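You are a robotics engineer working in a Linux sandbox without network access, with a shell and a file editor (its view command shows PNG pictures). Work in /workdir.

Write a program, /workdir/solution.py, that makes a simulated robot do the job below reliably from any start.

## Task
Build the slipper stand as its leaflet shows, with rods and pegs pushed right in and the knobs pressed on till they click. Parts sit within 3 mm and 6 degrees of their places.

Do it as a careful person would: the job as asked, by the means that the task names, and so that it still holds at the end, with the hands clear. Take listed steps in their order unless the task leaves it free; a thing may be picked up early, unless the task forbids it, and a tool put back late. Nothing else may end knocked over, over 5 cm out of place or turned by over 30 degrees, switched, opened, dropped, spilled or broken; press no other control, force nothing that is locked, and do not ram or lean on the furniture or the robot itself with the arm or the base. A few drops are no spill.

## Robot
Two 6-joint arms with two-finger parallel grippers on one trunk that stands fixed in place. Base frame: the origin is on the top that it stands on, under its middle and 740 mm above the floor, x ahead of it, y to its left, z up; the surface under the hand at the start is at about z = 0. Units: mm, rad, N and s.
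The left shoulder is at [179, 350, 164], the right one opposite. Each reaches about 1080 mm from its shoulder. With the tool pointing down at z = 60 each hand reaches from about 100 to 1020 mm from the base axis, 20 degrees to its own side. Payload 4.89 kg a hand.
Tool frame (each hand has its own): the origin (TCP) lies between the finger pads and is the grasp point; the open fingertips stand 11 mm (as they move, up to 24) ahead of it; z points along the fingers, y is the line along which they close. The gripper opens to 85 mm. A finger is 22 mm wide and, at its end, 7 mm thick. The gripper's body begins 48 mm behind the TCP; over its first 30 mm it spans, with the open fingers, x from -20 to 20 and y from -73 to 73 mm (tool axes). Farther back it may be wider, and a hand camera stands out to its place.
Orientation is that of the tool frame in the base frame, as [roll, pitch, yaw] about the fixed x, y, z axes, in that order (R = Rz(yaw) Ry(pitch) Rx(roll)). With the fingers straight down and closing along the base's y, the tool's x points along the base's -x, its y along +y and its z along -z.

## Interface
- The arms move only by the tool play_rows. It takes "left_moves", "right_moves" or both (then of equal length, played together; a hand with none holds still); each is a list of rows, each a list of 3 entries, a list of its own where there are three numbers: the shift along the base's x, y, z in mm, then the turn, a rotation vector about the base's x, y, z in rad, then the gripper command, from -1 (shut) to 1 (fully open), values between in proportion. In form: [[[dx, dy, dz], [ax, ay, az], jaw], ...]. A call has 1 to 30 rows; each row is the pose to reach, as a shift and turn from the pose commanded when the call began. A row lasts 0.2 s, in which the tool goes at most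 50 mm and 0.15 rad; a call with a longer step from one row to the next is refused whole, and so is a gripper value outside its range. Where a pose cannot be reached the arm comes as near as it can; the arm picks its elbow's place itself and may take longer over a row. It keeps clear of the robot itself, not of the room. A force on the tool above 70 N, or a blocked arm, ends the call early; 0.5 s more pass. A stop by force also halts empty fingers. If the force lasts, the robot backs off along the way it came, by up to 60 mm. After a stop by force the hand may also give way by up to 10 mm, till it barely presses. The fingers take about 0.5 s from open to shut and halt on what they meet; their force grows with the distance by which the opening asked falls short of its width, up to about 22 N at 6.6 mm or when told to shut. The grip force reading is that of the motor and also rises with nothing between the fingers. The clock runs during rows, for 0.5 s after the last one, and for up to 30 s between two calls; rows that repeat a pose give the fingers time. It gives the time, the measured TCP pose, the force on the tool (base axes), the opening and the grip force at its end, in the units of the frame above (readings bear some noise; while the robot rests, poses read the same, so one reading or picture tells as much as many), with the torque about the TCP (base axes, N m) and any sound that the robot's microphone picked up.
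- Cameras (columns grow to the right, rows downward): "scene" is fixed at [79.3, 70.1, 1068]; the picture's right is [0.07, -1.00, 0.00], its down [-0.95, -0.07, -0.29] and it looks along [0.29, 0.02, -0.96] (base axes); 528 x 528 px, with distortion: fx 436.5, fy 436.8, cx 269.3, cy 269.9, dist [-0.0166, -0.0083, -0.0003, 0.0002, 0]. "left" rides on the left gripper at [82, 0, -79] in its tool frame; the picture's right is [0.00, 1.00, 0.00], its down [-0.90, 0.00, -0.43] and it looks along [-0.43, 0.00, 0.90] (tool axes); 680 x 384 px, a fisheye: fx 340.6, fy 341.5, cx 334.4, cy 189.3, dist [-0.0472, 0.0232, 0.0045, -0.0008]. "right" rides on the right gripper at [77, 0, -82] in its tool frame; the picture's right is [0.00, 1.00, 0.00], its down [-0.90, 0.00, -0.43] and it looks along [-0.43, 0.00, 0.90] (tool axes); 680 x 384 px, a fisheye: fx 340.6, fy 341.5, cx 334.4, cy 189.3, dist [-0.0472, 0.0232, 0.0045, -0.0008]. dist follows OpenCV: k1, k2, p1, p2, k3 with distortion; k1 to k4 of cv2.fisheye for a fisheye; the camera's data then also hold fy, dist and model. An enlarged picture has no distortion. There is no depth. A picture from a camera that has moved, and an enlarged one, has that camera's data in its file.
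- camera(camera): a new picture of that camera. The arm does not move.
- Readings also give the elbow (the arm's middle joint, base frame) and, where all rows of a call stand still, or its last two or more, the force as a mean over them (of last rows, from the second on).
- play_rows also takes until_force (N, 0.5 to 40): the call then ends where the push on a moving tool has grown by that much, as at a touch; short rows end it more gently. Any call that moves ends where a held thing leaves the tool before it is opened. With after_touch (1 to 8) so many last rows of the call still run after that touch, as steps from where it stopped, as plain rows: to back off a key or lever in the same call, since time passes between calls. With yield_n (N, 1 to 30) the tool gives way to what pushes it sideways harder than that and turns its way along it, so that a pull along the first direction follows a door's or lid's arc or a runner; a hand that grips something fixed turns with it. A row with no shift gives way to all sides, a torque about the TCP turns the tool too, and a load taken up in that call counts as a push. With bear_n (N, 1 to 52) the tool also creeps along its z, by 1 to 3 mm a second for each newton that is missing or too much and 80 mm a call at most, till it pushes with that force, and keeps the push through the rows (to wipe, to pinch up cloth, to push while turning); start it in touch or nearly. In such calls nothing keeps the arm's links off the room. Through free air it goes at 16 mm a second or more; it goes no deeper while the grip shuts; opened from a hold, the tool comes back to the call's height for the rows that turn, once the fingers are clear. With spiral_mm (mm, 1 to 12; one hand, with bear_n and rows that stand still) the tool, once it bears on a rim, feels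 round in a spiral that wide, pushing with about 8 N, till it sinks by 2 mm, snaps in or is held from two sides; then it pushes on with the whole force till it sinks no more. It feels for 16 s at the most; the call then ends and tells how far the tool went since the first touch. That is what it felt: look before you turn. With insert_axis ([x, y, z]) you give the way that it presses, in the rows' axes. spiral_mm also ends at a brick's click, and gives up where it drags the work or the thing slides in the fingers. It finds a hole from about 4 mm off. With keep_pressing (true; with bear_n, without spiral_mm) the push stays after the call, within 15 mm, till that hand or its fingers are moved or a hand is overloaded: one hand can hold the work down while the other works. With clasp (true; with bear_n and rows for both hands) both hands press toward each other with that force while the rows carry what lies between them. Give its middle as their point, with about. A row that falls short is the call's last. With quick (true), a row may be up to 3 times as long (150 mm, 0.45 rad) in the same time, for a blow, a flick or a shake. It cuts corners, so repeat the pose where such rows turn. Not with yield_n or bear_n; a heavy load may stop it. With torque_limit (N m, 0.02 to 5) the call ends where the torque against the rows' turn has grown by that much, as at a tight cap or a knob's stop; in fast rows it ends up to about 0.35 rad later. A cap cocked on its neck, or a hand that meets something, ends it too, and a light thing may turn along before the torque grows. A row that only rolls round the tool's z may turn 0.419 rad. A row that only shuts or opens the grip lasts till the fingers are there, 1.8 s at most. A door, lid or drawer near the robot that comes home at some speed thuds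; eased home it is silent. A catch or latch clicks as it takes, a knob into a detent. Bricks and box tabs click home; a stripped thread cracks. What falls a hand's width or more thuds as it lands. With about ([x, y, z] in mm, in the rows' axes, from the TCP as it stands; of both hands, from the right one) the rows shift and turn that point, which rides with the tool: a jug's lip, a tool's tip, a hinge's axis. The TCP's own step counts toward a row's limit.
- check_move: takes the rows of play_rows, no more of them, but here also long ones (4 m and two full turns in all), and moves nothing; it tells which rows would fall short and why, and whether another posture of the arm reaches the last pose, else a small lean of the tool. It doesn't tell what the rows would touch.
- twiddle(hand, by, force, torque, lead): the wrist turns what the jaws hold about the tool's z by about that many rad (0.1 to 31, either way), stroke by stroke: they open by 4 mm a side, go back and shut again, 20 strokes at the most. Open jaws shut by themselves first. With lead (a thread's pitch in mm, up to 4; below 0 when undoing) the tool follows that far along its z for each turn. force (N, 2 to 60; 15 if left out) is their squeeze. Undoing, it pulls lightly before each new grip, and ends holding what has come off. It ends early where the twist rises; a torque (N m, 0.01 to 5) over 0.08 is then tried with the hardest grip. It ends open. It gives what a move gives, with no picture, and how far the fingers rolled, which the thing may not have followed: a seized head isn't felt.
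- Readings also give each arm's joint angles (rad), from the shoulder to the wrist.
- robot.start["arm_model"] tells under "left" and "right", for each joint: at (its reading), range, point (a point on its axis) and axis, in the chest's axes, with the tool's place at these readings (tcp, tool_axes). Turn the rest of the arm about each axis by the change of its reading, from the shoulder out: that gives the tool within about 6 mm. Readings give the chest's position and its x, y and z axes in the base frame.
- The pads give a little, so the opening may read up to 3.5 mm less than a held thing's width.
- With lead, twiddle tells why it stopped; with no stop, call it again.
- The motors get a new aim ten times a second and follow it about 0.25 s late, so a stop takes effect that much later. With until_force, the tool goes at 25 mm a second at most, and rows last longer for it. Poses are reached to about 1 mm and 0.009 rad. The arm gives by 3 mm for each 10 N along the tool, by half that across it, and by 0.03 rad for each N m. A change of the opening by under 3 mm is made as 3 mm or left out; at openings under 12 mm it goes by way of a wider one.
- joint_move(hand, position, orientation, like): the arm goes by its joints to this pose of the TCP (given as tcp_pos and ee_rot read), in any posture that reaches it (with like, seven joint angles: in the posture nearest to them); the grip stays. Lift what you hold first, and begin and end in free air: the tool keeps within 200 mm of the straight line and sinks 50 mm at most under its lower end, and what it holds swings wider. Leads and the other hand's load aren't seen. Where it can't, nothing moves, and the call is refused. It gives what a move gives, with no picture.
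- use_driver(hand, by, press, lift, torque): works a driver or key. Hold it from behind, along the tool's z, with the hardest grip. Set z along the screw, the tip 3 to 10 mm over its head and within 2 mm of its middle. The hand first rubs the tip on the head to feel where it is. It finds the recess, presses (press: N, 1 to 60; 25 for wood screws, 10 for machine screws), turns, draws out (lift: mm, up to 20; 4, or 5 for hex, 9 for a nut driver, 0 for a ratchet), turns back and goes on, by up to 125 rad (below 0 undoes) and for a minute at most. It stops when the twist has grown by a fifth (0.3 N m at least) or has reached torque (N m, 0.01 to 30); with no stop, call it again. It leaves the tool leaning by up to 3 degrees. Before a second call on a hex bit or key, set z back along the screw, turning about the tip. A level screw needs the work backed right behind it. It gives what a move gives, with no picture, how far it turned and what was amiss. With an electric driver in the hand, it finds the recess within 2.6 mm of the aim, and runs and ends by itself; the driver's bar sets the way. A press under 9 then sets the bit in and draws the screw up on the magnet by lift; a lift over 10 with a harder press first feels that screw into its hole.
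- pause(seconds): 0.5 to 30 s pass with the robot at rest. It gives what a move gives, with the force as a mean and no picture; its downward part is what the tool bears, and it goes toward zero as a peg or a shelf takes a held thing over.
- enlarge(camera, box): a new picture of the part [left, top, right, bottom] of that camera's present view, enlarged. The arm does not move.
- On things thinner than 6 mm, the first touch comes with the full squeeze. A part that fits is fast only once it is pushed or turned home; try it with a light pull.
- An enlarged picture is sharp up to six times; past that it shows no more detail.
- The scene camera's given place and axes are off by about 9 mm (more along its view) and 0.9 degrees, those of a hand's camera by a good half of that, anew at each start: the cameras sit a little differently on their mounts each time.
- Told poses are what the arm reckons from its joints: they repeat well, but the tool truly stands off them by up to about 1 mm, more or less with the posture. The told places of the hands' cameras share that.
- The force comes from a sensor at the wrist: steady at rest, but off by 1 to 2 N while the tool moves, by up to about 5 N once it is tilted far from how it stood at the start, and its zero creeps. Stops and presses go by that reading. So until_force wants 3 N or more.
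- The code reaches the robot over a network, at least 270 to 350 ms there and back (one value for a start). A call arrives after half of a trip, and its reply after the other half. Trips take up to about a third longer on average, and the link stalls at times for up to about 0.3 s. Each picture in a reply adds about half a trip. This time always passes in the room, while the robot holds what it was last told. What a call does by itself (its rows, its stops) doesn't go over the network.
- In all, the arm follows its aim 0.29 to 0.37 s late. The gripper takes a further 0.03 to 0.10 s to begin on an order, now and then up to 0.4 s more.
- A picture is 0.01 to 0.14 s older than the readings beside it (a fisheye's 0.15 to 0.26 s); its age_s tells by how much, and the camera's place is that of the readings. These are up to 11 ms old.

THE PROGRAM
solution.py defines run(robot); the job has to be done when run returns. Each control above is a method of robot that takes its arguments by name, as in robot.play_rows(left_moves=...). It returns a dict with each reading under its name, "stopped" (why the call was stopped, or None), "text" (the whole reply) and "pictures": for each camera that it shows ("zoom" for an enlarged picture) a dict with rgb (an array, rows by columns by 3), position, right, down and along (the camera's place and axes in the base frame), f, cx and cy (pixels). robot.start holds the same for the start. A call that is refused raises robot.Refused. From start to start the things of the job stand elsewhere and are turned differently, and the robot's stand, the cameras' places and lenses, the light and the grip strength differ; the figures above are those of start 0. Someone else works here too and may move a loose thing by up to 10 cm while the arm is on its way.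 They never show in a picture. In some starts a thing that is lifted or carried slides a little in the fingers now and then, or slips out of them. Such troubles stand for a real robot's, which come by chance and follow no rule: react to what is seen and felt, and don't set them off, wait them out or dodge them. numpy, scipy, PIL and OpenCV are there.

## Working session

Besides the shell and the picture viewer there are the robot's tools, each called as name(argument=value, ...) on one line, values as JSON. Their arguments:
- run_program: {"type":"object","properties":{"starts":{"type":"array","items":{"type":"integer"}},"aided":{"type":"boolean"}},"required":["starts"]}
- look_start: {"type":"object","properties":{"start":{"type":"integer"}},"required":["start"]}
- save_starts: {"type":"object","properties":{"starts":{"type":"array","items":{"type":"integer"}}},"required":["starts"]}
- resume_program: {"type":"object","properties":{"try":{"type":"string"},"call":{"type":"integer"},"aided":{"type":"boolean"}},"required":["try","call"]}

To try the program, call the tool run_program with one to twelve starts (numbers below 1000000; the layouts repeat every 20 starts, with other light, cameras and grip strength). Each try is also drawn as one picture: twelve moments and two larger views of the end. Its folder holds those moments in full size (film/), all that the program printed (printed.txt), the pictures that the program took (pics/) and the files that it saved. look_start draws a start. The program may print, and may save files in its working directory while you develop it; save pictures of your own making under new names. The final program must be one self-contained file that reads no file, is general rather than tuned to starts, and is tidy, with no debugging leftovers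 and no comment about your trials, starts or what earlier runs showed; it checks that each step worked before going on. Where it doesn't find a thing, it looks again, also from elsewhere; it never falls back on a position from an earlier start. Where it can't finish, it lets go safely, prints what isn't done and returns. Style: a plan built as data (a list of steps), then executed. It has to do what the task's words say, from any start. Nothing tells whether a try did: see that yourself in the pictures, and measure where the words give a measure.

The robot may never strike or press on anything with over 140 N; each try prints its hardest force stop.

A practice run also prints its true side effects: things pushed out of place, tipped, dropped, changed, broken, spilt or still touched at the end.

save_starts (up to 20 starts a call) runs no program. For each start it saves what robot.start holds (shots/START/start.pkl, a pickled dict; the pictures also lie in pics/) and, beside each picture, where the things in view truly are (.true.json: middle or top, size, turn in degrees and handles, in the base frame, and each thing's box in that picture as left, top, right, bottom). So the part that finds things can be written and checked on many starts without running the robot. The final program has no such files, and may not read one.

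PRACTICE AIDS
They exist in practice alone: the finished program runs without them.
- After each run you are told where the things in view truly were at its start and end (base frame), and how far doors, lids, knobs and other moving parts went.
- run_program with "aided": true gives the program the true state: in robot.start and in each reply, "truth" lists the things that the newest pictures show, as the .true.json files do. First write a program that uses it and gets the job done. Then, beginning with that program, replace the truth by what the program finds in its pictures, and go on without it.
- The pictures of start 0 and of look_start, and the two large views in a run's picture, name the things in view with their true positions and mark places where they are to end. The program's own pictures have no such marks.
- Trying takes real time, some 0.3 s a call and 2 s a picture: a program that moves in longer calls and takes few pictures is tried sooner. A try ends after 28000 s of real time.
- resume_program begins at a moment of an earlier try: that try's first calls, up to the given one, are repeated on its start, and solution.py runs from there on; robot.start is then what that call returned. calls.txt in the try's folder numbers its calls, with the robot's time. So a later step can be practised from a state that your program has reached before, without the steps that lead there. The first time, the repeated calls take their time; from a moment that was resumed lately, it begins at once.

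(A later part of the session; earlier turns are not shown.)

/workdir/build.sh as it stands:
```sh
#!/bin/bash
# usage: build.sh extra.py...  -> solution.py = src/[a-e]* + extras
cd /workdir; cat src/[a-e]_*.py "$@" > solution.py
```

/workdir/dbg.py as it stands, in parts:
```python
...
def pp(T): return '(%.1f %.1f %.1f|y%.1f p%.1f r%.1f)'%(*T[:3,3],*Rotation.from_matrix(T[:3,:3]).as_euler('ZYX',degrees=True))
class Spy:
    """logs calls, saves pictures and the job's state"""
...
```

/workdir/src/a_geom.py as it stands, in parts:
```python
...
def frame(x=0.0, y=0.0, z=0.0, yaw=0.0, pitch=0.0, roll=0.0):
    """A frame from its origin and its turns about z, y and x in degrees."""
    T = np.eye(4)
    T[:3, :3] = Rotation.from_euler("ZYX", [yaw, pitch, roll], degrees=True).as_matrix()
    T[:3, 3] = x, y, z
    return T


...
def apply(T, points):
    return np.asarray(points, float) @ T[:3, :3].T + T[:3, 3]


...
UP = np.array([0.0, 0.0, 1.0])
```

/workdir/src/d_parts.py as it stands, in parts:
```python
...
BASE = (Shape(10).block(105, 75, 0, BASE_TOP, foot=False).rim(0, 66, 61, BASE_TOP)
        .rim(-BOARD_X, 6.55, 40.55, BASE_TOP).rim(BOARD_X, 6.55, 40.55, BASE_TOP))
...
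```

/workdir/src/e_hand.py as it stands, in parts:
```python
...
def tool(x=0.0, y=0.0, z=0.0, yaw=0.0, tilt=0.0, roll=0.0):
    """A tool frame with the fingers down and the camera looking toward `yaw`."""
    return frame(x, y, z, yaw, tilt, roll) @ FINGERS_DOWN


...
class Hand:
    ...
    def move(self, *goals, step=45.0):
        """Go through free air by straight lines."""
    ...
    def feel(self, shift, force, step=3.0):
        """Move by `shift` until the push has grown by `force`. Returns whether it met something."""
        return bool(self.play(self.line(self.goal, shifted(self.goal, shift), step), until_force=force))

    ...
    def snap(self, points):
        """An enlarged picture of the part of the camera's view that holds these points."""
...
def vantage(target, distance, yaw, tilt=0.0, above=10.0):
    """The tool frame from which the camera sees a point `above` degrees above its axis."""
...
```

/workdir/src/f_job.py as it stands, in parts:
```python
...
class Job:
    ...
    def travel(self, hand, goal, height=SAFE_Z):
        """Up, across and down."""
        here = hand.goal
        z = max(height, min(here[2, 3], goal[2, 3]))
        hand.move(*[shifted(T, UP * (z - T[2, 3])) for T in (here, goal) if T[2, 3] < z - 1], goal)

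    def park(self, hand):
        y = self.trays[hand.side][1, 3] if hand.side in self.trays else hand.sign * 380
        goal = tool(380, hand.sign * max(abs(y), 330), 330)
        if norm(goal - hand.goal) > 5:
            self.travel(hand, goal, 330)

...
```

run_program(starts=[0], aided=true)

```text
start 0: the program crashed; ended at 54 s after 23 calls; force stops 0; side effects: stand base is still touched; picture: runs/008_start0/film.png
truly, at the start (base frame, mm): slipper stand base middle [355.0, 124.0, 12.0], turned -25.0 degrees; heel plate middle [436.0, 367.0, 20.0], turned -93.0 degrees; cross rail middle [388.0, -201.0, 20.0], turned -93.0 degrees; slipper sign middle [460.0, -145.0, 22.0], turned -93.0 degrees; side board middle [439.0, 539.0, 86.0], turned -93.0 degrees; brass rod middle [277.0, -199.0, 22.0], turned -3.0 degrees; locking peg middle [310.0, 353.0, 22.0], turned 178.0 degrees; side board middle [436.0, 479.0, 86.0], turned -93.0 degrees; brass rod middle [322.0, -201.0, 22.0], turned -3.0 degrees; locking peg middle [454.0, -285.0, 22.0], turned -174.0 degrees; rod knob middle [319.0, 515.0, 22.0], turned -2.0 degrees; rod knob middle [316.0, 445.0, 22.0], turned -2.0 degrees; slipper stand leaflet middle [606.0, 104.0, 133.0], turned -93.0 degrees; board tray middle [399.0, 429.0, 11.0], turned -93.0 degrees; rod tray middle [369.0, -201.0, 10.0], turned -93.0 degrees
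truly, at the end (base frame, mm): slipper stand base middle [355.0, 124.0, 12.0], turned -25.0 degrees; heel plate middle [436.0, 367.0, 20.0], turned -93.0 degrees; cross rail middle [388.0, -201.0, 20.0], turned -93.0 degrees; slipper sign middle [460.0, -145.0, 22.0], turned -93.0 degrees; side board middle [439.0, 539.0, 86.0], turned -93.0 degrees; brass rod middle [277.0, -199.0, 22.0], turned -3.0 degrees; locking peg middle [310.0, 353.0, 22.0], turned 178.0 degrees; side board middle [436.0, 479.0, 86.0], turned -93.0 degrees; brass rod middle [322.0, -201.0, 22.0], turned -3.0 degrees; locking peg middle [454.0, -285.0, 22.0], turned -174.0 degrees; rod knob middle [319.0, 515.0, 22.0], turned -2.0 degrees; rod knob middle [316.0, 445.0, 22.0], turned -2.0 degrees; slipper stand leaflet middle [606.0, 104.0, 133.0], turned -93.0 degrees; rod tray middle [369.0, -201.0, 10.0], turned -93.0 degrees; board tray middle [399.0, 429.0, 11.0], turned -93.0 degrees
.5 512.0 22.3|y0.0 p0.0 r0.0)', '(306.5 443.0 22.3|y176.0 p0.0 r0.0)'], ('left', 'peg'): ['(296.0 351.5 22.3|y87.1 p0.0 r0.0)'], ('right', 'rod'): ['(276.0 -205.0 22.3|y-93.0 p0.0 r0.0)', '(321.0 -205.0 22.3|y-93.0 p0.0 r0.0)'], ('right', 'cross rail'): ['(384.0 -208.0 13.0|y88.0 p0.0 r0.0)'], ('right', 'peg'): ['(448.5 -290.5 22.3|y-94.1 p0.0 r0.0)'], ('right', 'sign'): ['(454.5 -151.0 6.0|y88.6 p0.0 r0.0)', '(490.5 -73.0 6.0|y88.6 p0.0 r0.0)', '(528.0 -106.0 6.0|y18.3 p0.0 r0.0)']} (376.0 110.0 0.0|y-93.0 p0.0 r0.0) (350.1 117.1 0.0|y155.4 p0.0 r0.0)
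   #11 r n12  [349.1, 122.2, 241.7] F [0.1, -0.3, 0.2] M [0.02, 0.01, -0.01] w 85.1 0.1 
   fit001 BASE (350.0 120.8 -10.0|y154.7 p-0.6 r0.1) share 0.98 d [ -0.93   2.12 -10.02] [ 0.1  -0.6  -0.69]
   #13 r n19  [349.1, 111.6, 241.7] F [0.3, 0.2, -0.2] M [-0.05, 0.06, 0.01] w 85.1 0.1 
   fit002 BASE (359.4 121.5 -9.6|y154.6 p0.6 r0.4) share 0.92 d [-0.13 -2.7  -9.64] [0.38 0.57 0.95]
   #15 r n13  [428.9, 117.2, 247.9] F [-1.1, -0.1, 1.0] M [-0.01, -0.24, 0.01] w 85.1 0.1 
   fit003 BASE (352.2 117.9 -9.0|y154.8 p-0.2 r0.4) share 0.95 d [ 2.04  0.14 -8.98] [ 0.41 -0.23 -0.6 ]
   #17 r n14  [324.7, 61.0, 213.0] F [1.4, -0.5, 0.0] M [0.05, 0.21, 0.07] w 85.1 0.0 
   fit004 BASE (360.4 123.5 -9.5|y154.4 p0.6 r0.5) share 1.00 d [-1.31 -7.61 -9.46] [ 0.54  0.59 -1.01]
cal right [ 2.43  0.07 -7.68] [-0.48  0.26  0.79  0.06 -0.19] [355.56 122.83  -2.1  154.02] 0.13371148872105326
label 0.41291857
pivot [346.04 111.57] 27.038235364997217 -67.02309082830307
   #20 r n3  [442.6, 80.1, 164.4] F [0.0, 0.0, 0.2] M [-0.03, -0.02, -0.01] w 23.2 0.1 
   fit005 BASE (355.5 123.4 -0.1|y-26.0 p-0.0 r0.0) share 0.97 d [-0.26  0.49 -0.06] [ 0.01 -0.01 -0.  ]
stand (355.5 123.4 -0.1|y-26.0 p-0.0 r0.0) 0.9748427672955975
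   #22 r n3  [442.3, 81.2, 50.8] F [-0.3, -0.4, -0.1] M [0.05, -0.05, 0.02] w 23.2 0.2 
   #23 r n6 {'until_force': 6} [442.2, 81.4, 41.6] F [0.0, -0.9, 1.6] M [0.1, 0.05, 0.01] w 23.2 0.3 stopped in row 6 (right hand): TOUCH
Traceback (most recent call last):
  File "solution.py", line 815, in run
    job.place_base(None)
    ~~~~~~~~~~~~~~^^^^^^
  File "solution.py", line 763, in place_base
    raise Trouble("the finger missed the base's slot")
<run_path>.Trouble: the finger missed the base's slot
```

```bash
cd /workdir; cut -c1-200 runs/008_start0/printed.txt | grep -v "n[0-9]* *\[.*w 85" | head -60
```

```text
{('left', 'heel plate'): ['(420.5 365.0 5.0|y86.7 p0.0 r0.0)'], ('left', 'side board'): ['(422.0 474.5 24.0|y86.4 p0.0 r0.0)', '(417.5 531.5 24.0|y88.4 p0.0 r0.0)'], ('left', 'knob'): ['(309.5 512.0 2
   fit001 BASE (350.0 120.8 -10.0|y154.7 p-0.6 r0.1) share 0.98 d [ -0.93   2.12 -10.02] [ 0.1  -0.6  -0.69]
   fit002 BASE (359.4 121.5 -9.6|y154.6 p0.6 r0.4) share 0.92 d [-0.13 -2.7  -9.64] [0.38 0.57 0.95]
   fit003 BASE (352.2 117.9 -9.0|y154.8 p-0.2 r0.4) share 0.95 d [ 2.04  0.14 -8.98] [ 0.41 -0.23 -0.6 ]
   fit004 BASE (360.4 123.5 -9.5|y154.4 p0.6 r0.5) share 1.00 d [-1.31 -7.61 -9.46] [ 0.54  0.59 -1.01]
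cal right [ 2.43  0.07 -7.68] [-0.48  0.26  0.79  0.06 -0.19] [355.56 122.83  -2.1  154.02] 0.13371148872105326
label 0.41291857
pivot [346.04 111.57] 27.038235364997217 -67.02309082830307
   #20 r n3  [442.6, 80.1, 164.4] F [0.0, 0.0, 0.2] M [-0.03, -0.02, -0.01] w 23.2 0.1 
   fit005 BASE (355.5 123.4 -0.1|y-26.0 p-0.0 r0.0) share 0.97 d [-0.26  0.49 -0.06] [ 0.01 -0.01 -0.  ]
stand (355.5 123.4 -0.1|y-26.0 p-0.0 r0.0) 0.9748427672955975
   #22 r n3  [442.3, 81.2, 50.8] F [-0.3, -0.4, -0.1] M [0.05, -0.05, 0.02] w 23.2 0.2 
   #23 r n6 {'until_force': 6} [442.2, 81.4, 41.6] F [0.0, -0.9, 1.6] M [0.1, 0.05, 0.01] w 23.2 0.3 stopped in row 6 (right hand): TOUCH
Traceback (most recent call last):
  File "solution.py", line 815, in run
    job.place_base(None)
    ~~~~~~~~~~~~~~^^^^^^
  File "solution.py", line 763, in place_base
    raise Trouble("the finger missed the base's slot")
<run_path>.Trouble: the finger missed the base's slot
```

```bash
cd /workdir; cat > x1.py <<'E'
def run(robot):
    job=Job(Spy(robot))
    for h in job.hands.values(): job.park(h)
    S=frame(355,123.5,0,-25.5); out={}
    for h in (job.right,job.left):
        out[h.side]=[]
        c=apply(S,(0,0,24))
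        for yaw,tilt,dist,dx,dy,ab in [(0,0,300,0,0,10),(0,0,300,0,120,10),(0,0,300,0,-120,10),(-75,0,300,0,0,10),(75,0,300,0,0,10),(90,0,300,100,0,10),(90,0,300,-100,0,10),(-90,0,300,100,0,10),(-90,0,300,-100,0,10),(0,22,330,0,0,13),(0,-20,290,0,0,10),(60,-20,290,0,0,10),(-60,-20,290,0,0,10),(0,0,420,0,0,10),(0,0,220,0,0,10),(-h.sign*150,0,300,0,0,10)]:
            T=vantage(c+[dx,dy,0],dist,yaw,tilt,ab)
            try: h.move(T)
            except Trouble as e: print(e)
            v=h.snap(apply(S,BASE.corners*1.15))
            out[h.side].append((dict(rgb=v.rgb,position=v.told[:3,3],right=v.told[:3,0],down=v.told[:3,1],along=v.told[:3,2],f=v.f[0],cx=v.centre[0],cy=v.centre[1]),h.told,h.joints))
        for w,(x,y) in [(0,(0,0)),(0,(0,68)),(0,(0,-110)),(23,(0,-110)),(44,(0,-120)),(0,(81,0)),(20,(96,0)),(24,(96,0))]:
            h.opening=w
            T=S@tool(x,y,62,90 if x else 0)
            job.travel(h,T,80); h.feel(-50*UP,4,2); print('TOUCH',h.side,w,x,y,pp(h.pose)); h.move(T)
        h.opening=85
        job.park(h)
    pickle.dump(out,open('cal.pkl','wb'))
E
./build.sh src/f_job.py dbg.py x1.py
```

```text
(no output)
```

run_program(starts=[0])

```text
start 0: the program ran to its end; ended at 262 s after 121 calls; force stops 0; side effects: none; picture: runs/009_start0/film.png
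truly, at the start (base frame, mm): slipper stand base middle [355.0, 124.0, 12.0], turned -25.0 degrees; heel plate middle [436.0, 367.0, 20.0], turned -93.0 degrees; cross rail middle [388.0, -201.0, 20.0], turned -93.0 degrees; slipper sign middle [460.0, -145.0, 22.0], turned -93.0 degrees; side board middle [439.0, 539.0, 86.0], turned -93.0 degrees; brass rod middle [277.0, -199.0, 22.0], turned -3.0 degrees; locking peg middle [310.0, 353.0, 22.0], turned 178.0 degrees; side board middle [436.0, 479.0, 86.0], turned -93.0 degrees; brass rod middle [322.0, -201.0, 22.0], turned -3.0 degrees; locking peg middle [454.0, -285.0, 22.0], turned -174.0 degrees; rod knob middle [319.0, 515.0, 22.0], turned -2.0 degrees; rod knob middle [316.0, 445.0, 22.0], turned -2.0 degrees; slipper stand leaflet middle [606.0, 104.0, 133.0], turned -93.0 degrees; board tray middle [399.0, 429.0, 11.0], turned -93.0 degrees; rod tray middle [369.0, -201.0, 10.0], turned -93.0 degrees
truly, at the end (base frame, mm): slipper stand base middle [355.0, 124.0, 12.0], turned -25.0 degrees; heel plate middle [436.0, 367.0, 20.0], turned -93.0 degrees; cross rail middle [388.0, -201.0, 20.0], turned -93.0 degrees; slipper sign middle [460.0, -145.0, 22.0], turned -93.0 degrees; side board middle [439.0, 539.0, 86.0], turned -93.0 degrees; brass rod middle [277.0, -199.0, 22.0], turned -3.0 degrees; locking peg middle [310.0, 353.0, 22.0], turned 178.0 degrees; side board middle [436.0, 479.0, 86.0], turned -93.0 degrees; brass rod middle [322.0, -201.0, 22.0], turned -3.0 degrees; locking peg middle [454.0, -285.0, 22.0], turned -174.0 degrees; rod knob middle [319.0, 515.0, 22.0], turned -2.0 degrees; rod knob middle [316.0, 445.0, 22.0], turned -2.0 degrees; board tray middle [399.0, 429.0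, 11.0], turned -93.0 degrees; rod tray middle [369.0, -201.0, 10.0], turned -93.0 degrees; slipper stand leaflet middle [606.0, 104.0, 133.0], turned -93.0 degrees
, -0.8] M [-0.13, -0.07, 0.01] w 0.0 16.3 
   #102 l n6  [307.3, 24.1, 62.1] F [-0.6, 0.4, 0.1] M [-0.08, -0.07, 0.02] w 0.0 16.7 
   #103 l n20 {'until_force': 4} [307.7, 24.1, 23.3] F [0.1, 0.5, 0.7] M [-0.11, 0.0, 0.01] w 0.0 16.1 stopped in row 20 (left hand): TOUCH
TOUCH left 0 0 -110 (307.7 24.1 23.3|y154.3 p-0.2 r-180.0)
   #104 l n1  [307.3, 24.3, 61.7] F [-0.1, 0.1, -0.7] M [-0.04, 0.0, 0.01] w 0.0 16.3 
   #105 l n3  [307.4, 24.2, 62.1] F [0.1, 0.4, -0.5] M [-0.08, 0.02, 0.02] w 22.8 0.1 
   #106 l n20 {'until_force': 4} [307.7, 23.7, 23.3] F [-0.2, 0.1, 0.8] M [-0.04, -0.07, 0.02] w 22.8 0.1 stopped in row 20 (left hand): TOUCH
TOUCH left 23 0 -110 (307.7 23.7 23.3|y154.3 p-0.2 r-180.0)
   #107 l n1  [307.4, 24.2, 62.3] F [-0.3, 0.0, -0.7] M [-0.03, -0.06, 0.02] w 22.8 0.0 
   #108 l n3  [303.4, 15.4, 62.3] F [-0.5, 0.8, -0.2] M [-0.15, -0.07, 0.03] w 44.1 0.1 
   #109 l n20 {'until_force': 4} [303.5, 15.1, 22.1] F [0.0, -0.2, 0.2] M [0.02, 0.0, 0.03] w 44.1 0.1 
   #110 l n5 {'until_force': 4} [303.5, 15.2, 21.4] F [0.2, 0.4, 0.3] M [-0.08, 0.01, 0.03] w 44.1 0.1 stopped in row 3 (left hand): TOUCH
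TOUCH left 44 0 -120 (303.5 15.2 21.4|y154.3 p-0.2 r-180.0)
   #111 l n1  [303.4, 15.2, 61.6] F [-0.2, 0.5, -1.0] M [-0.09, -0.03, 0.01] w 44.1 0.0 
   #112 l n14  [428.7, 88.6, 62.0] F [-0.5, 0.4, 0.2] M [-0.07, -0.08, 0.03] w 0.0 17.6 
   #113 l n20 {'until_force': 4} [427.9, 88.6, 41.6] F [-0.8, 0.3, 0.3] M [-0.04, -0.06, 0.0] w 0.0 17.5 stopped in row 13 (left hand): TOUCH
TOUCH left 0 81 0 (427.9 88.6 41.6|y-115.5 p0.0 r-180.0)
   #114 l n1  [427.9, 88.7, 62.0] F [-0.1, 0.1, -0.5] M [-0.02, -0.02, 0.02] w 0.0 17.8 
   #115 l n3  [441.4, 82.0, 61.8] F [-0.3, 0.1, -0.5] M [-0.04, -0.03, 0.03] w 20.1 0.1 
   #116 l n20 {'until_force': 4} [442.3, 81.6, 37.9] F [-0.1, 0.1, 0.6] M [-0.09, -0.11, 0.03] w 19.8 0.0 stopped in row 15 (left hand): TOUCH
TOUCH left 20 96 0 (442.3 81.6 37.9|y-115.4 p0.1 r-180.0)
   #117 l n1  [441.2, 82.0, 62.1] F [-0.3, 0.0, -0.7] M [-0.01, -0.04, 0.02] w 20.1 0.1 
   #118 l n3  [441.4, 81.8, 62.1] F [-0.3, 0.1, -0.7] M [-0.03, -0.04, 0.02] w 23.9 0.0 
   #119 l n20 {'until_force': 4} [441.4, 81.8, 41.5] F [0.1, 0.6, 1.0] M [-0.13, 0.03, 0.03] w 23.9 0.1 stopped in row 13 (left hand): TOUCH
TOUCH left 24 96 0 (441.4 81.8 41.5|y-115.5 p0.0 r179.9)
   #120 l n1  [441.6, 81.8, 61.6] F [-0.1, 0.3, -1.0] M [-0.07, -0.02, 0.02] w 23.9 0.0 
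   #121 l n15  [379.3, 379.8, 329.9] F [0.0, 0.0, -0.5] M [-0.02, -0.01, 0.01] w 85.1 0.1
```

```bash
cd /workdir; cut -c1-200 runs/009_start0/printed.txt | grep -E "^TOUCH|stopped:|Error"
```

```text
TOUCH right 0 0 0 (354.9 123.7 41.5|y154.5 p-0.1 r-179.8)
TOUCH right 0 0 68 (384.2 184.7 47.5|y154.5 p-0.1 r-180.0)
TOUCH right 0 0 -110 (307.8 24.6 23.7|y154.5 p-0.1 r-180.0)
TOUCH right 23 0 -110 (307.5 24.6 23.8|y154.5 p-0.1 r-180.0)
TOUCH right 44 0 -120 (303.3 15.5 21.9|y154.5 p-0.1 r-180.0)
TOUCH right 0 81 0 (428.5 89.0 42.1|y-115.8 p-0.3 r-180.0)
TOUCH right 20 96 0 (441.8 82.6 41.7|y-115.3 p-0.3 r179.9)
TOUCH right 24 96 0 (442.0 82.0 41.8|y-115.3 p-0.3 r179.9)
TOUCH left 0 0 0 (355.3 123.5 41.5|y154.3 p-0.2 r-179.9)
TOUCH left 0 0 68 (384.4 184.9 47.4|y154.3 p-0.2 r-179.9)
TOUCH left 0 0 -110 (307.7 24.1 23.3|y154.3 p-0.2 r-180.0)
TOUCH left 23 0 -110 (307.7 23.7 23.3|y154.3 p-0.2 r-180.0)
TOUCH left 44 0 -120 (303.5 15.2 21.4|y154.3 p-0.2 r-180.0)
TOUCH left 0 81 0 (427.9 88.6 41.6|y-115.5 p0.0 r-180.0)
TOUCH left 20 96 0 (442.3 81.6 37.9|y-115.4 p0.1 r-180.0)
TOUCH left 24 96 0 (441.4 81.8 41.5|y-115.5 p0.0 r179.9)
```

```bash
cd /workdir; ls -la . src; wc -l src/*.py; cat build.sh dev.py dbg.py x1.py
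```

```text
.:
total 128
drwxr-xr-x  7 agent agent  4096 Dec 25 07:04 .
drwxr-xr-x 22 root  root   4096 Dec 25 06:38 ..
-rwxr-xr-x  1 agent agent   131 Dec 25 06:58 build.sh
-rw-r--r--  1 agent agent   774 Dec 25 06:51 cal0.pkl
-rw-r--r--  1 agent agent  2216 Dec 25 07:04 dbg.py
-rw-r--r--  1 agent agent  1295 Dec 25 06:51 dev.py
-rw-r--r--  1 agent agent  2465 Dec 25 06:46 lib0.py
-rw-r--r--  1 agent agent   398 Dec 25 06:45 mont.py
drwxr-xr-x  2 agent agent  4096 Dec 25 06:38 pics
drwxr-xr-x 12 agent agent  4096 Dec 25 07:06 runs
drwxr-xr-x 22 agent agent  4096 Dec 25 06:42 shots
-rw-r--r--  1 agent agent 39452 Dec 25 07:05 solution.py
drwxr-xr-x  2 agent agent  4096 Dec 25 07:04 src
drwxr-xr-x  3 agent agent  4096 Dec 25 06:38 start0
-rw-r--r--  1 agent agent  1357 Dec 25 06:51 t1.py
-rw-r--r--  1 agent agent  2554 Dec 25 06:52 t2.py
-rw-r--r--  1 agent agent   912 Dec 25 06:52 t3.py
-rw-r--r--  1 agent agent   266 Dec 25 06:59 t4.py
-rw-r--r--  1 agent agent  1248 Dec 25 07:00 t5.py
-rw-r--r--  1 agent agent  1082 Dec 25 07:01 t6.py
-rw-r--r--  1 agent agent  1296 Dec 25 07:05 x1.py
-rw-r--r--  1 agent agent   644 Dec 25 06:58 x_survey.py

src:
total 52
drwxr-xr-x 2 agent agent 4096 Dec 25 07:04 .
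drwxr-xr-x 7 agent agent 4096 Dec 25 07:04 ..
-rw-r--r-- 1 agent agent 1313 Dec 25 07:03 a_geom.py
-rw-r--r-- 1 agent agent 3717 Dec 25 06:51 b_shape.py
-rw-r--r-- 1 agent agent 6679 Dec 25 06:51 c_fit.py
-rw-r--r-- 1 agent agent 7188 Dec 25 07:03 d_parts.py
-rw-r--r-- 1 agent agent 7226 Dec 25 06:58 e_hand.py
-rw-r--r-- 1 agent agent 9817 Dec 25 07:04 f_job.py
   58 src/a_geom.py
   82 src/b_shape.py
  134 src/c_fit.py
  145 src/d_parts.py
  169 src/e_hand.py
  190 src/f_job.py
  778 total
#!/bin/bash
# usage: build.sh extra.py...  -> solution.py = src/[a-e]* + extras
cd /workdir; cat src/[a-e]_*.py "$@" > solution.py
import pickle,glob,os,sys
for f in sorted(glob.glob('/workdir/src/[a-e]_*.py')): exec(compile(open(f).read(),f,'exec'))
np.set_printoptions(precision=2,suppress=True,linewidth=170)
def overlay(v,shape,pose,img=None,col=(0,255,255)):
    img=np.ascontiguousarray(v.rgb[:,:,::-1]).copy() if img is None else img
    e=Edges(v,shape,pose,2.5)
    if len(e.world):
        o,w=e.nearest(max(.5,1.5*e.pixel))
        for p,ww in zip(v.project(e.world),w):
            cv2.circle(img,tuple(int(round(c*16)) for c in p),24,col if ww>0.1 else (255,0,255),-1,cv2.LINE_AA,4)
    return img
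def sheet(ims,cols=3,out='/tmp/m.png',size=None):
    if size: ims=[cv2.resize(i,(size,int(size*i.shape[0]/i.shape[1])),interpolation=cv2.INTER_AREA) for i in ims]
    h=max(i.shape[0] for i in ims); w=max(i.shape[1] for i in ims)
    W=np.zeros((h*((len(ims)+cols-1)//cols),w*cols,3),np.uint8)
    for k,i in enumerate(ims): W[k//cols*h:k//cols*h+i.shape[0],k%cols*w:k%cols*w+i.shape[1]]=i
    cv2.imwrite(out,W)
def rect(v,T,xr,yr,s=4):
    X,Y=np.meshgrid(np.arange(xr[0]*s,xr[1]*s)/s,np.arange(yr[0]*s,yr[1]*s)/s)
    return v.sample(v.rgb,v.project(apply(T,np.dstack([X,Y,0*X]))))
def pp(T): return '(%.2f %.2f %.2f | y%.2f p%.2f r%.2f)'%(*T[:3,3],*Rotation.from_matrix(T[:3,:3]).as_euler('ZYX',degrees=True))
import pickle, os
np.set_printoptions(precision=2,suppress=True,linewidth=200)
def pp(T): return '(%.1f %.1f %.1f|y%.1f p%.1f r%.1f)'%(*T[:3,3],*Rotation.from_matrix(T[:3,:3]).as_euler('ZYX',degrees=True))
class Spy:
    """logs calls, saves pictures and the job's state"""
    def __init__(s,robot): s.r=robot; s.start=robot.start; s.n=0; s.Refused=robot.Refused; s.truth=None
    def __getattr__(s,k):
        f=getattr(s.r,k)
        def g(**kw):
            r=f(**kw); s.n+=1; s.truth=r.get('truth',s.truth)
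            if k in('play_rows',):
                h='left' if 'left_moves' in kw else 'right'
                o={a:b for a,b in kw.items() if not a.endswith('moves')}
                extra=[l for l in r['text'].split('\n') if not l.startswith(('left_','right_','chest','t:','right joints','left joints'))]
                print('   #%d %s n%d'%(s.n,h[0],len(kw[h+'_moves'])),o or '',r[h+'_tcp_pos'],'F',r[h+'_contact_force'],'M',r[h+'_ft_torque'],'w',r[h+'_gripper_width'],r[h+'_finger_force'],' / '.join(extra).replace('the force on the tool changed by as much as was asked; the commanded pose now lies on the row\'s line, as far along as the tool got','TOUCH')[:330])
            return r
        return g
_fit=fit; _nfit=[0]
def fit(shape,guess,views,spread,*a,**k):
    r=_fit(shape,guess,views,spread,*a,**k); _nfit[0]+=1
    name=[n for n,v in globals().items() if v is shape and n.isupper()]; name=name[0] if name else 'X'
    d=untwist(inv(guess)@r[0])
    print('   fit%03d %s %s share %.2f d'%(_nfit[0],name,pp(r[0]),r[1]),d[:3],np.degrees(d[3:]))
    out=[]
    for v in views:
        out.append(dict(jpg=cv2.imencode('.jpg',v.rgb,[1,93])[1],pose=v.pose,f=v.f,centre=v.centre,blockers=[(b.solids,T) for b,T in v.blockers]))
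    pickle.dump(dict(name=name,guess=guess,spread=spread,views=out,pose=r[0],share=r[1]),open('fit%03d.pkl'%_nfit[0],'wb'))
    return r
def save_state(job,tag):
    d={k:v for k,v in job.__dict__.items() if k not in('robot','hands','left','right','mounted')}
    hs={s:{k:v for k,v in h.__dict__.items() if k not in('robot','reply')} for s,h in job.hands.items()}
    print('STATE',tag,'after call',job.robot.n)
    pickle.dump((d,hs),open('state_%s.pkl'%tag,'wb'))
def run(robot):
    job=Job(Spy(robot))
    for h in job.hands.values(): job.park(h)
    S=frame(355,123.5,0,-25.5); out={}
    for h in (job.right,job.left):
        out[h.side]=[]
        c=apply(S,(0,0,24))
        for yaw,tilt,dist,dx,dy,ab in [(0,0,300,0,0,10),(0,0,300,0,120,10),(0,0,300,0,-120,10),(-75,0,300,0,0,10),(75,0,300,0,0,10),(90,0,300,100,0,10),(90,0,300,-100,0,10),(-90,0,300,100,0,10),(-90,0,300,-100,0,10),(0,22,330,0,0,13),(0,-20,290,0,0,10),(60,-20,290,0,0,10),(-60,-20,290,0,0,10),(0,0,420,0,0,10),(0,0,220,0,0,10),(-h.sign*150,0,300,0,0,10)]:
            T=vantage(c+[dx,dy,0],dist,yaw,tilt,ab)
            try: h.move(T)
            except Trouble as e: print(e)
            v=h.snap(apply(S,BASE.corners*1.15))
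            out[h.side].append((dict(rgb=v.rgb,position=v.told[:3,3],right=v.told[:3,0],down=v.told[:3,1],along=v.told[:3,2],f=v.f[0],cx=v.centre[0],cy=v.centre[1]),h.told,h.joints))
        for w,(x,y) in [(0,(0,0)),(0,(0,68)),(0,(0,-110)),(23,(0,-110)),(44,(0,-120)),(0,(81,0)),(20,(96,0)),(24,(96,0))]:
            h.opening=w
            T=S@tool(x,y,62,90 if x else 0)
            job.travel(h,T,80); h.feel(-50*UP,4,2); print('TOUCH',h.side,w,x,y,pp(h.pose)); h.move(T)
        h.opening=85
        job.park(h)
    pickle.dump(out,open('cal.pkl','wb'))
```

```bash
cd /workdir; cat src/a_geom.py src/b_shape.py src/c_fit.py
```

```text
import itertools
from dataclasses import dataclass
from typing import Callable

import cv2
import numpy as np
from scipy.optimize import least_squares
from scipy.spatial.transform import Rotation

# ---------------------------------------------------------------- frames (mm, 4x4 matrices)


def frame(x=0.0, y=0.0, z=0.0, yaw=0.0, pitch=0.0, roll=0.0):
    """A frame from its origin and its turns about z, y and x in degrees."""
    T = np.eye(4)
    T[:3, :3] = Rotation.from_euler("ZYX", [yaw, pitch, roll], degrees=True).as_matrix()
    T[:3, 3] = x, y, z
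    return T


def twist(d):
    """A frame from a shift and a rotation vector."""
    T = np.eye(4)
    T[:3, :3] = Rotation.from_rotvec(d[3:6]).as_matrix()
    T[:3, 3] = d[:3]
    return T


def untwist(T):
    return np.r_[T[:3, 3], Rotation.from_matrix(T[:3, :3]).as_rotvec()]


def shifted(T, d):
    T = T.copy()
    T[:3, 3] += d
    return T


def apply(T, points):
    return np.asarray(points, float) @ T[:3, :3].T + T[:3, 3]


def heading(T):
    return np.degrees(np.arctan2(T[1, 0], T[0, 0]))


def wrap(angle, period=360.0):
    return (angle + period / 2) % period - period / 2


def unit(v):
    return v / (np.linalg.norm(v, axis=-1, keepdims=True) + 1e-12)


inv = np.linalg.inv
norm = np.linalg.norm
UP = np.array([0.0, 0.0, 1.0])

# ---------------------------------------------------------------- shapes


class Shape:
    """The edges by which a thing is recognised, and convex solids that hide what lies behind."""

    def __init__(self, step=8.0):
        self.step = step
        self.points, self.tangents = np.zeros((0, 3)), np.zeros((0, 3))
        self.tubes, self.solids, self.corners = [], [], np.zeros((0, 3))

    def _add(self, points, tangents):
        self.points = np.vstack([self.points, points])
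        self.tangents = np.vstack([self.tangents, np.broadcast_to(tangents, points.shape)])

    def line(self, a, b):
        a, b = np.array(a, float), np.array(b, float)
        n = max(2, round(norm(b - a) / self.step))
        self._add(a + np.outer((np.arange(n) + 1) / (n + 1), b - a), unit(b - a))
        return self

    def loop(self, corners):
        for a, b in zip(corners, corners[1:] + corners[:1]):
            self.line(a, b)
        return self

    def rim(self, x, half_x, half_y, z):
        """A level rectangle."""
        return self.loop([(x + i * half_x, j * half_y, z) for i, j in ((-1, -1), (1, -1), (1, 1), (-1, 1))])

    def ring(self, x, y, z, radius):
        """A circle about an axis along x."""
        a = np.arange(12) * np.pi / 6
        self._add(np.c_[0 * a + x, y + radius * np.cos(a), z + radius * np.sin(a)],
                  np.c_[0 * a, -np.sin(a), np.cos(a)])
        return self

    def solid(self, low, high):
        self.solids.append((np.vstack([np.eye(3), -np.eye(3)]), np.r_[high, np.negative(low)] - 0.25))
        self.corners = np.vstack([self.corners, list(itertools.product(*zip(low, high)))])
        return self

    def block(self, half_x, half_y, z0, z1, top=True, foot=True):
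        for z in [z1] * top + [z0] * foot:
            self.rim(0, half_x, half_y, z)
        for i, j in itertools.product((-1, 1), repeat=2):
            self.line((i * half_x, j * half_y, z0), (i * half_x, j * half_y, z1))
        return self.solid((-half_x, -half_y, z0), (half_x, half_y, z1))

    def tube(self, x0, x1, radius):
        """A cylinder on the x axis."""
        self.tubes.append((x0, x1, radius))
        a = np.arange(12) * np.pi / 6
        normals = np.vstack([np.c_[0 * a, np.cos(a), np.sin(a)], [1, 0, 0], [-1, 0, 0]])
        self.solids.append((normals, np.r_[0 * a + 0.93 * radius, x1 - 0.2, -x0 - 0.2]))
        self.corners = np.vstack([self.corners, list(itertools.product((x0, x1), *[(-radius, radius)] * 2))])
        return self

    def outline(self, eye):
        """Points on the edges and their directions, for an eye given in the thing's frame."""
        points, tangents = [self.points], [self.tangents]
        for x0, x1, radius in self.tubes:
            n = max(4, round((x1 - x0) / self.step))
            x = x0 + (x1 - x0) * (np.arange(n) + 0.5) / n
            aside = np.arccos(min(1.0, radius / norm(eye[1:])))
            for a in np.arctan2(eye[2], eye[1]) + np.array([-aside, aside]):
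                points.append(np.c_[x, 0 * x + radius * np.cos(a), 0 * x + radius * np.sin(a)])
                tangents.append(np.tile([1.0, 0, 0], (n, 1)))
        return np.vstack(points), np.vstack(tangents)

    def hides(self, pose, points, eye):
        """Which of the points the thing at this pose hides from the eye."""
        local = inv(pose)
        start, end = apply(local, points), apply(local, eye)
        hidden = np.zeros(len(points), bool)
        for normals, offsets in self.solids:
            rate = (end - start) @ normals.T + 1e-9
            t = (offsets - start @ normals.T) / rate
            hidden |= np.where(rate < 0, t, 0).max(1).clip(0) < np.where(rate > 0, t, 1).min(1).clip(None, 1)
        return hidden


# ---------------------------------------------------------------- pictures and pose fitting


class View:
    """A picture with its camera's frame, and the things that stand in the way."""

    def __init__(self, picture, mount_error, blockers=()):
        self.rgb = picture["rgb"]
        self.told = np.eye(4)
        self.told[:3, :3] = Rotation.from_matrix(
            np.column_stack([picture[k] for k in ("right", "down", "along")])).as_matrix()
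        self.told[:3, 3] = picture["position"]
        self.pose = self.told @ mount_error
        self.f = np.array([picture["f"], picture.get("fy", picture["f"])])
        self.centre = np.array([picture["cx"], picture["cy"]])
        self.fisheye = picture["dist"] if picture.get("model") == "fisheye" else None
        self.blockers = list(blockers)
        self.tones = np.log(cv2.GaussianBlur(self.rgb.astype(np.float32), (0, 0), 1.0) + 25)

    @property
    def eye(self):
        return self.pose[:3, 3]

    def project(self, points):
        p = apply(inv(self.pose), points)
        if self.fisheye is None:
            return self.centre + self.f * p[..., :2] / p[..., 2:].clip(1e-3)
        angle = np.arctan2(norm(p[..., :2], axis=-1), p[..., 2]).clip(0, 1.4)
        angle = angle * (1 + sum(k * angle ** (2 * i + 2) for i, k in enumerate(self.fisheye)))
        return self.centre + self.f * unit(p[..., :2]) * angle[..., None]

    def shows(self, points, extra=()):
        uv = self.project(points)
        seen = ((uv > 4) & (uv < np.array(self.rgb.shape[1::-1]) - 5)).all(1)
        for shape, pose in self.blockers + list(extra):
            seen &= ~shape.hides(pose, points, self.eye)
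        return seen

    def sample(self, image, uv):
        uv = uv.astype(np.float32)
        return cv2.remap(image, uv[..., 0], uv[..., 1], cv2.INTER_LINEAR, borderMode=cv2.BORDER_REPLICATE)


class Edges:
    """Contrast across a thing's expected edges in one view, and how a change of pose moves them."""
    PITCH = 0.1

    def __init__(self, view, shape, pose, reach):
        points, tangents = shape.outline(apply(inv(pose), view.eye))
        world, along = apply(pose, points), tangents @ pose[:3, :3].T
        rays = unit(world - view.eye)
        seen = view.shows(world, [(shape, pose)]) & (norm(np.cross(rays, along), axis=1) > 0.25)
        self.points, self.world, along, rays = points[seen], world[seen], along[seen], rays[seen]
        self.across = unit(np.cross(rays, along))
        self.by_pose = self.lever(pose)
        self.offsets = np.arange(-round(reach / self.PITCH), round(reach / self.PITCH) + 1) * self.PITCH
        self.contrast = np.zeros((len(self.world), len(self.offsets)))
        if not len(self.world):
            return
        uv = view.project(self.world)
        du, dv = view.project(self.world + self.across) - uv, view.project(self.world + along) - uv
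        line = uv[:, None] + self.offsets[:, None] * du[:, None]
        pixel = unit(du)[:, None]
        spans = np.linspace(-0.2, 0.2, 5) * shape.step
        change = sum(view.sample(view.tones, line + s * dv[:, None] + pixel)
                     - view.sample(view.tones, line + s * dv[:, None] - pixel) for s in spans) / len(spans)
        grey = change.mean(2, keepdims=True)
        self.contrast = np.sqrt(grey[..., 0] ** 2 + 2 * ((change - grey) ** 2).sum(2))
        self.pixel = 1 / np.median(norm(du, axis=1))

    def lever(self, pose):
        """Movement across each edge per shift and turn in the axes of this frame."""
        normal = self.across @ pose[:3, :3]
        return np.c_[normal, np.cross(apply(inv(pose), self.world), normal)]

    def support(self, blur):
        """Evidence for an edge at each offset, from 0 to 1, spread out by `blur` mm."""
        floor = np.median(self.contrast, axis=1, keepdims=True)
        c = (self.contrast - floor).clip(0)
        size = 2 * round(blur / self.PITCH / 2) + 1
        c = cv2.dilate((c / (c + 0.05)).astype(np.float32), np.ones((1, size), np.uint8))
        return cv2.blur(c, (size, 1))

    def nearest(self, width):
        """Offset and weight of the most likely edge near each expected one."""
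        c = self.contrast
        peak = np.zeros(c.shape, bool)
        peak[:, 1:-1] = (c[:, 1:-1] >= c[:, :-2]) & (c[:, 1:-1] > c[:, 2:])
        k = (peak * c * np.exp(-0.5 * (self.offsets / width) ** 2)).argmax(1)
        rows = np.arange(len(c))
        strength = (c[rows, k] * peak[rows, k] - 0.015).clip(0)
        return self.offsets[k], strength / (strength + 0.03) / (1 + (self.offsets[k] / width * 2) ** 2) ** 2


def search(edges, spread, blur):
    """The change of pose, within about three times the spread, that most edges support."""
    support = np.vstack([e.support(blur) for e in edges])
    lever = np.vstack([e.by_pose for e in edges]) / Edges.PITCH
    rows, middle = np.arange(len(support)), support.shape[1] // 2
    random = np.random.default_rng(0)
    best = np.zeros((1, 6))
    for scale, count in ((1.3, 3000), (0.4, 1500), (0.15, 800), (0.06, 500)):
        tried = np.vstack([best, best[np.arange(count) % len(best)] + random.normal(size=(count, 6)) * spread * scale])
        k = (tried @ lever.T + middle + 0.5).astype(int).clip(0, 2 * middle)
        score = support[rows, k].mean(1) - 0.002 * ((tried / spread) ** 2).sum(1)
        best = tried[np.argsort(-score)[:25]]
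    return best[0]


def fit(shape, guess, views, spread):
    """Pose of a thing near a guess, and the share of its visible edges that were found there.

    The spread is the doubt in the guess: mm along and degrees about the thing's own axes."""
    spread = np.r_[spread[:3], np.radians(spread[3:])]
    reach = 2.5 * np.sqrt((spread[:3] ** 2).sum() + (norm(shape.corners, axis=1).max() * spread[3:].max()) ** 2)
    pose, share = guess, 0.0
    for stage in range(7):
        span = (reach, reach / 3, 1.0)[min(stage, 2)] + 2.0
        edges = [e for e in (Edges(v, shape, pose, span) for v in views) if len(e.world)]
        if sum(len(e.world) for e in edges) < 8:
            return guess, 0.0
        if stage < 2:
            pose = pose @ twist(search(edges, spread / (1, 3)[stage], span / 12))
            continue
        width = max(0.8 if stage < 4 else 0.5, 1.5 * edges[0].pixel)
        offset, weight = np.hstack([e.nearest(width) for e in edges])
        lever = np.vstack([e.by_pose for e in edges])
        prior = (0.4 / spread) ** 2
        pose = pose @ twist(np.linalg.solve(lever.T * weight @ lever + np.diag(prior),
                                            lever.T * weight @ offset - prior * untwist(inv(guess) @ pose)))
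        share = float(np.mean(weight > 0.1))
    return pose, share
```

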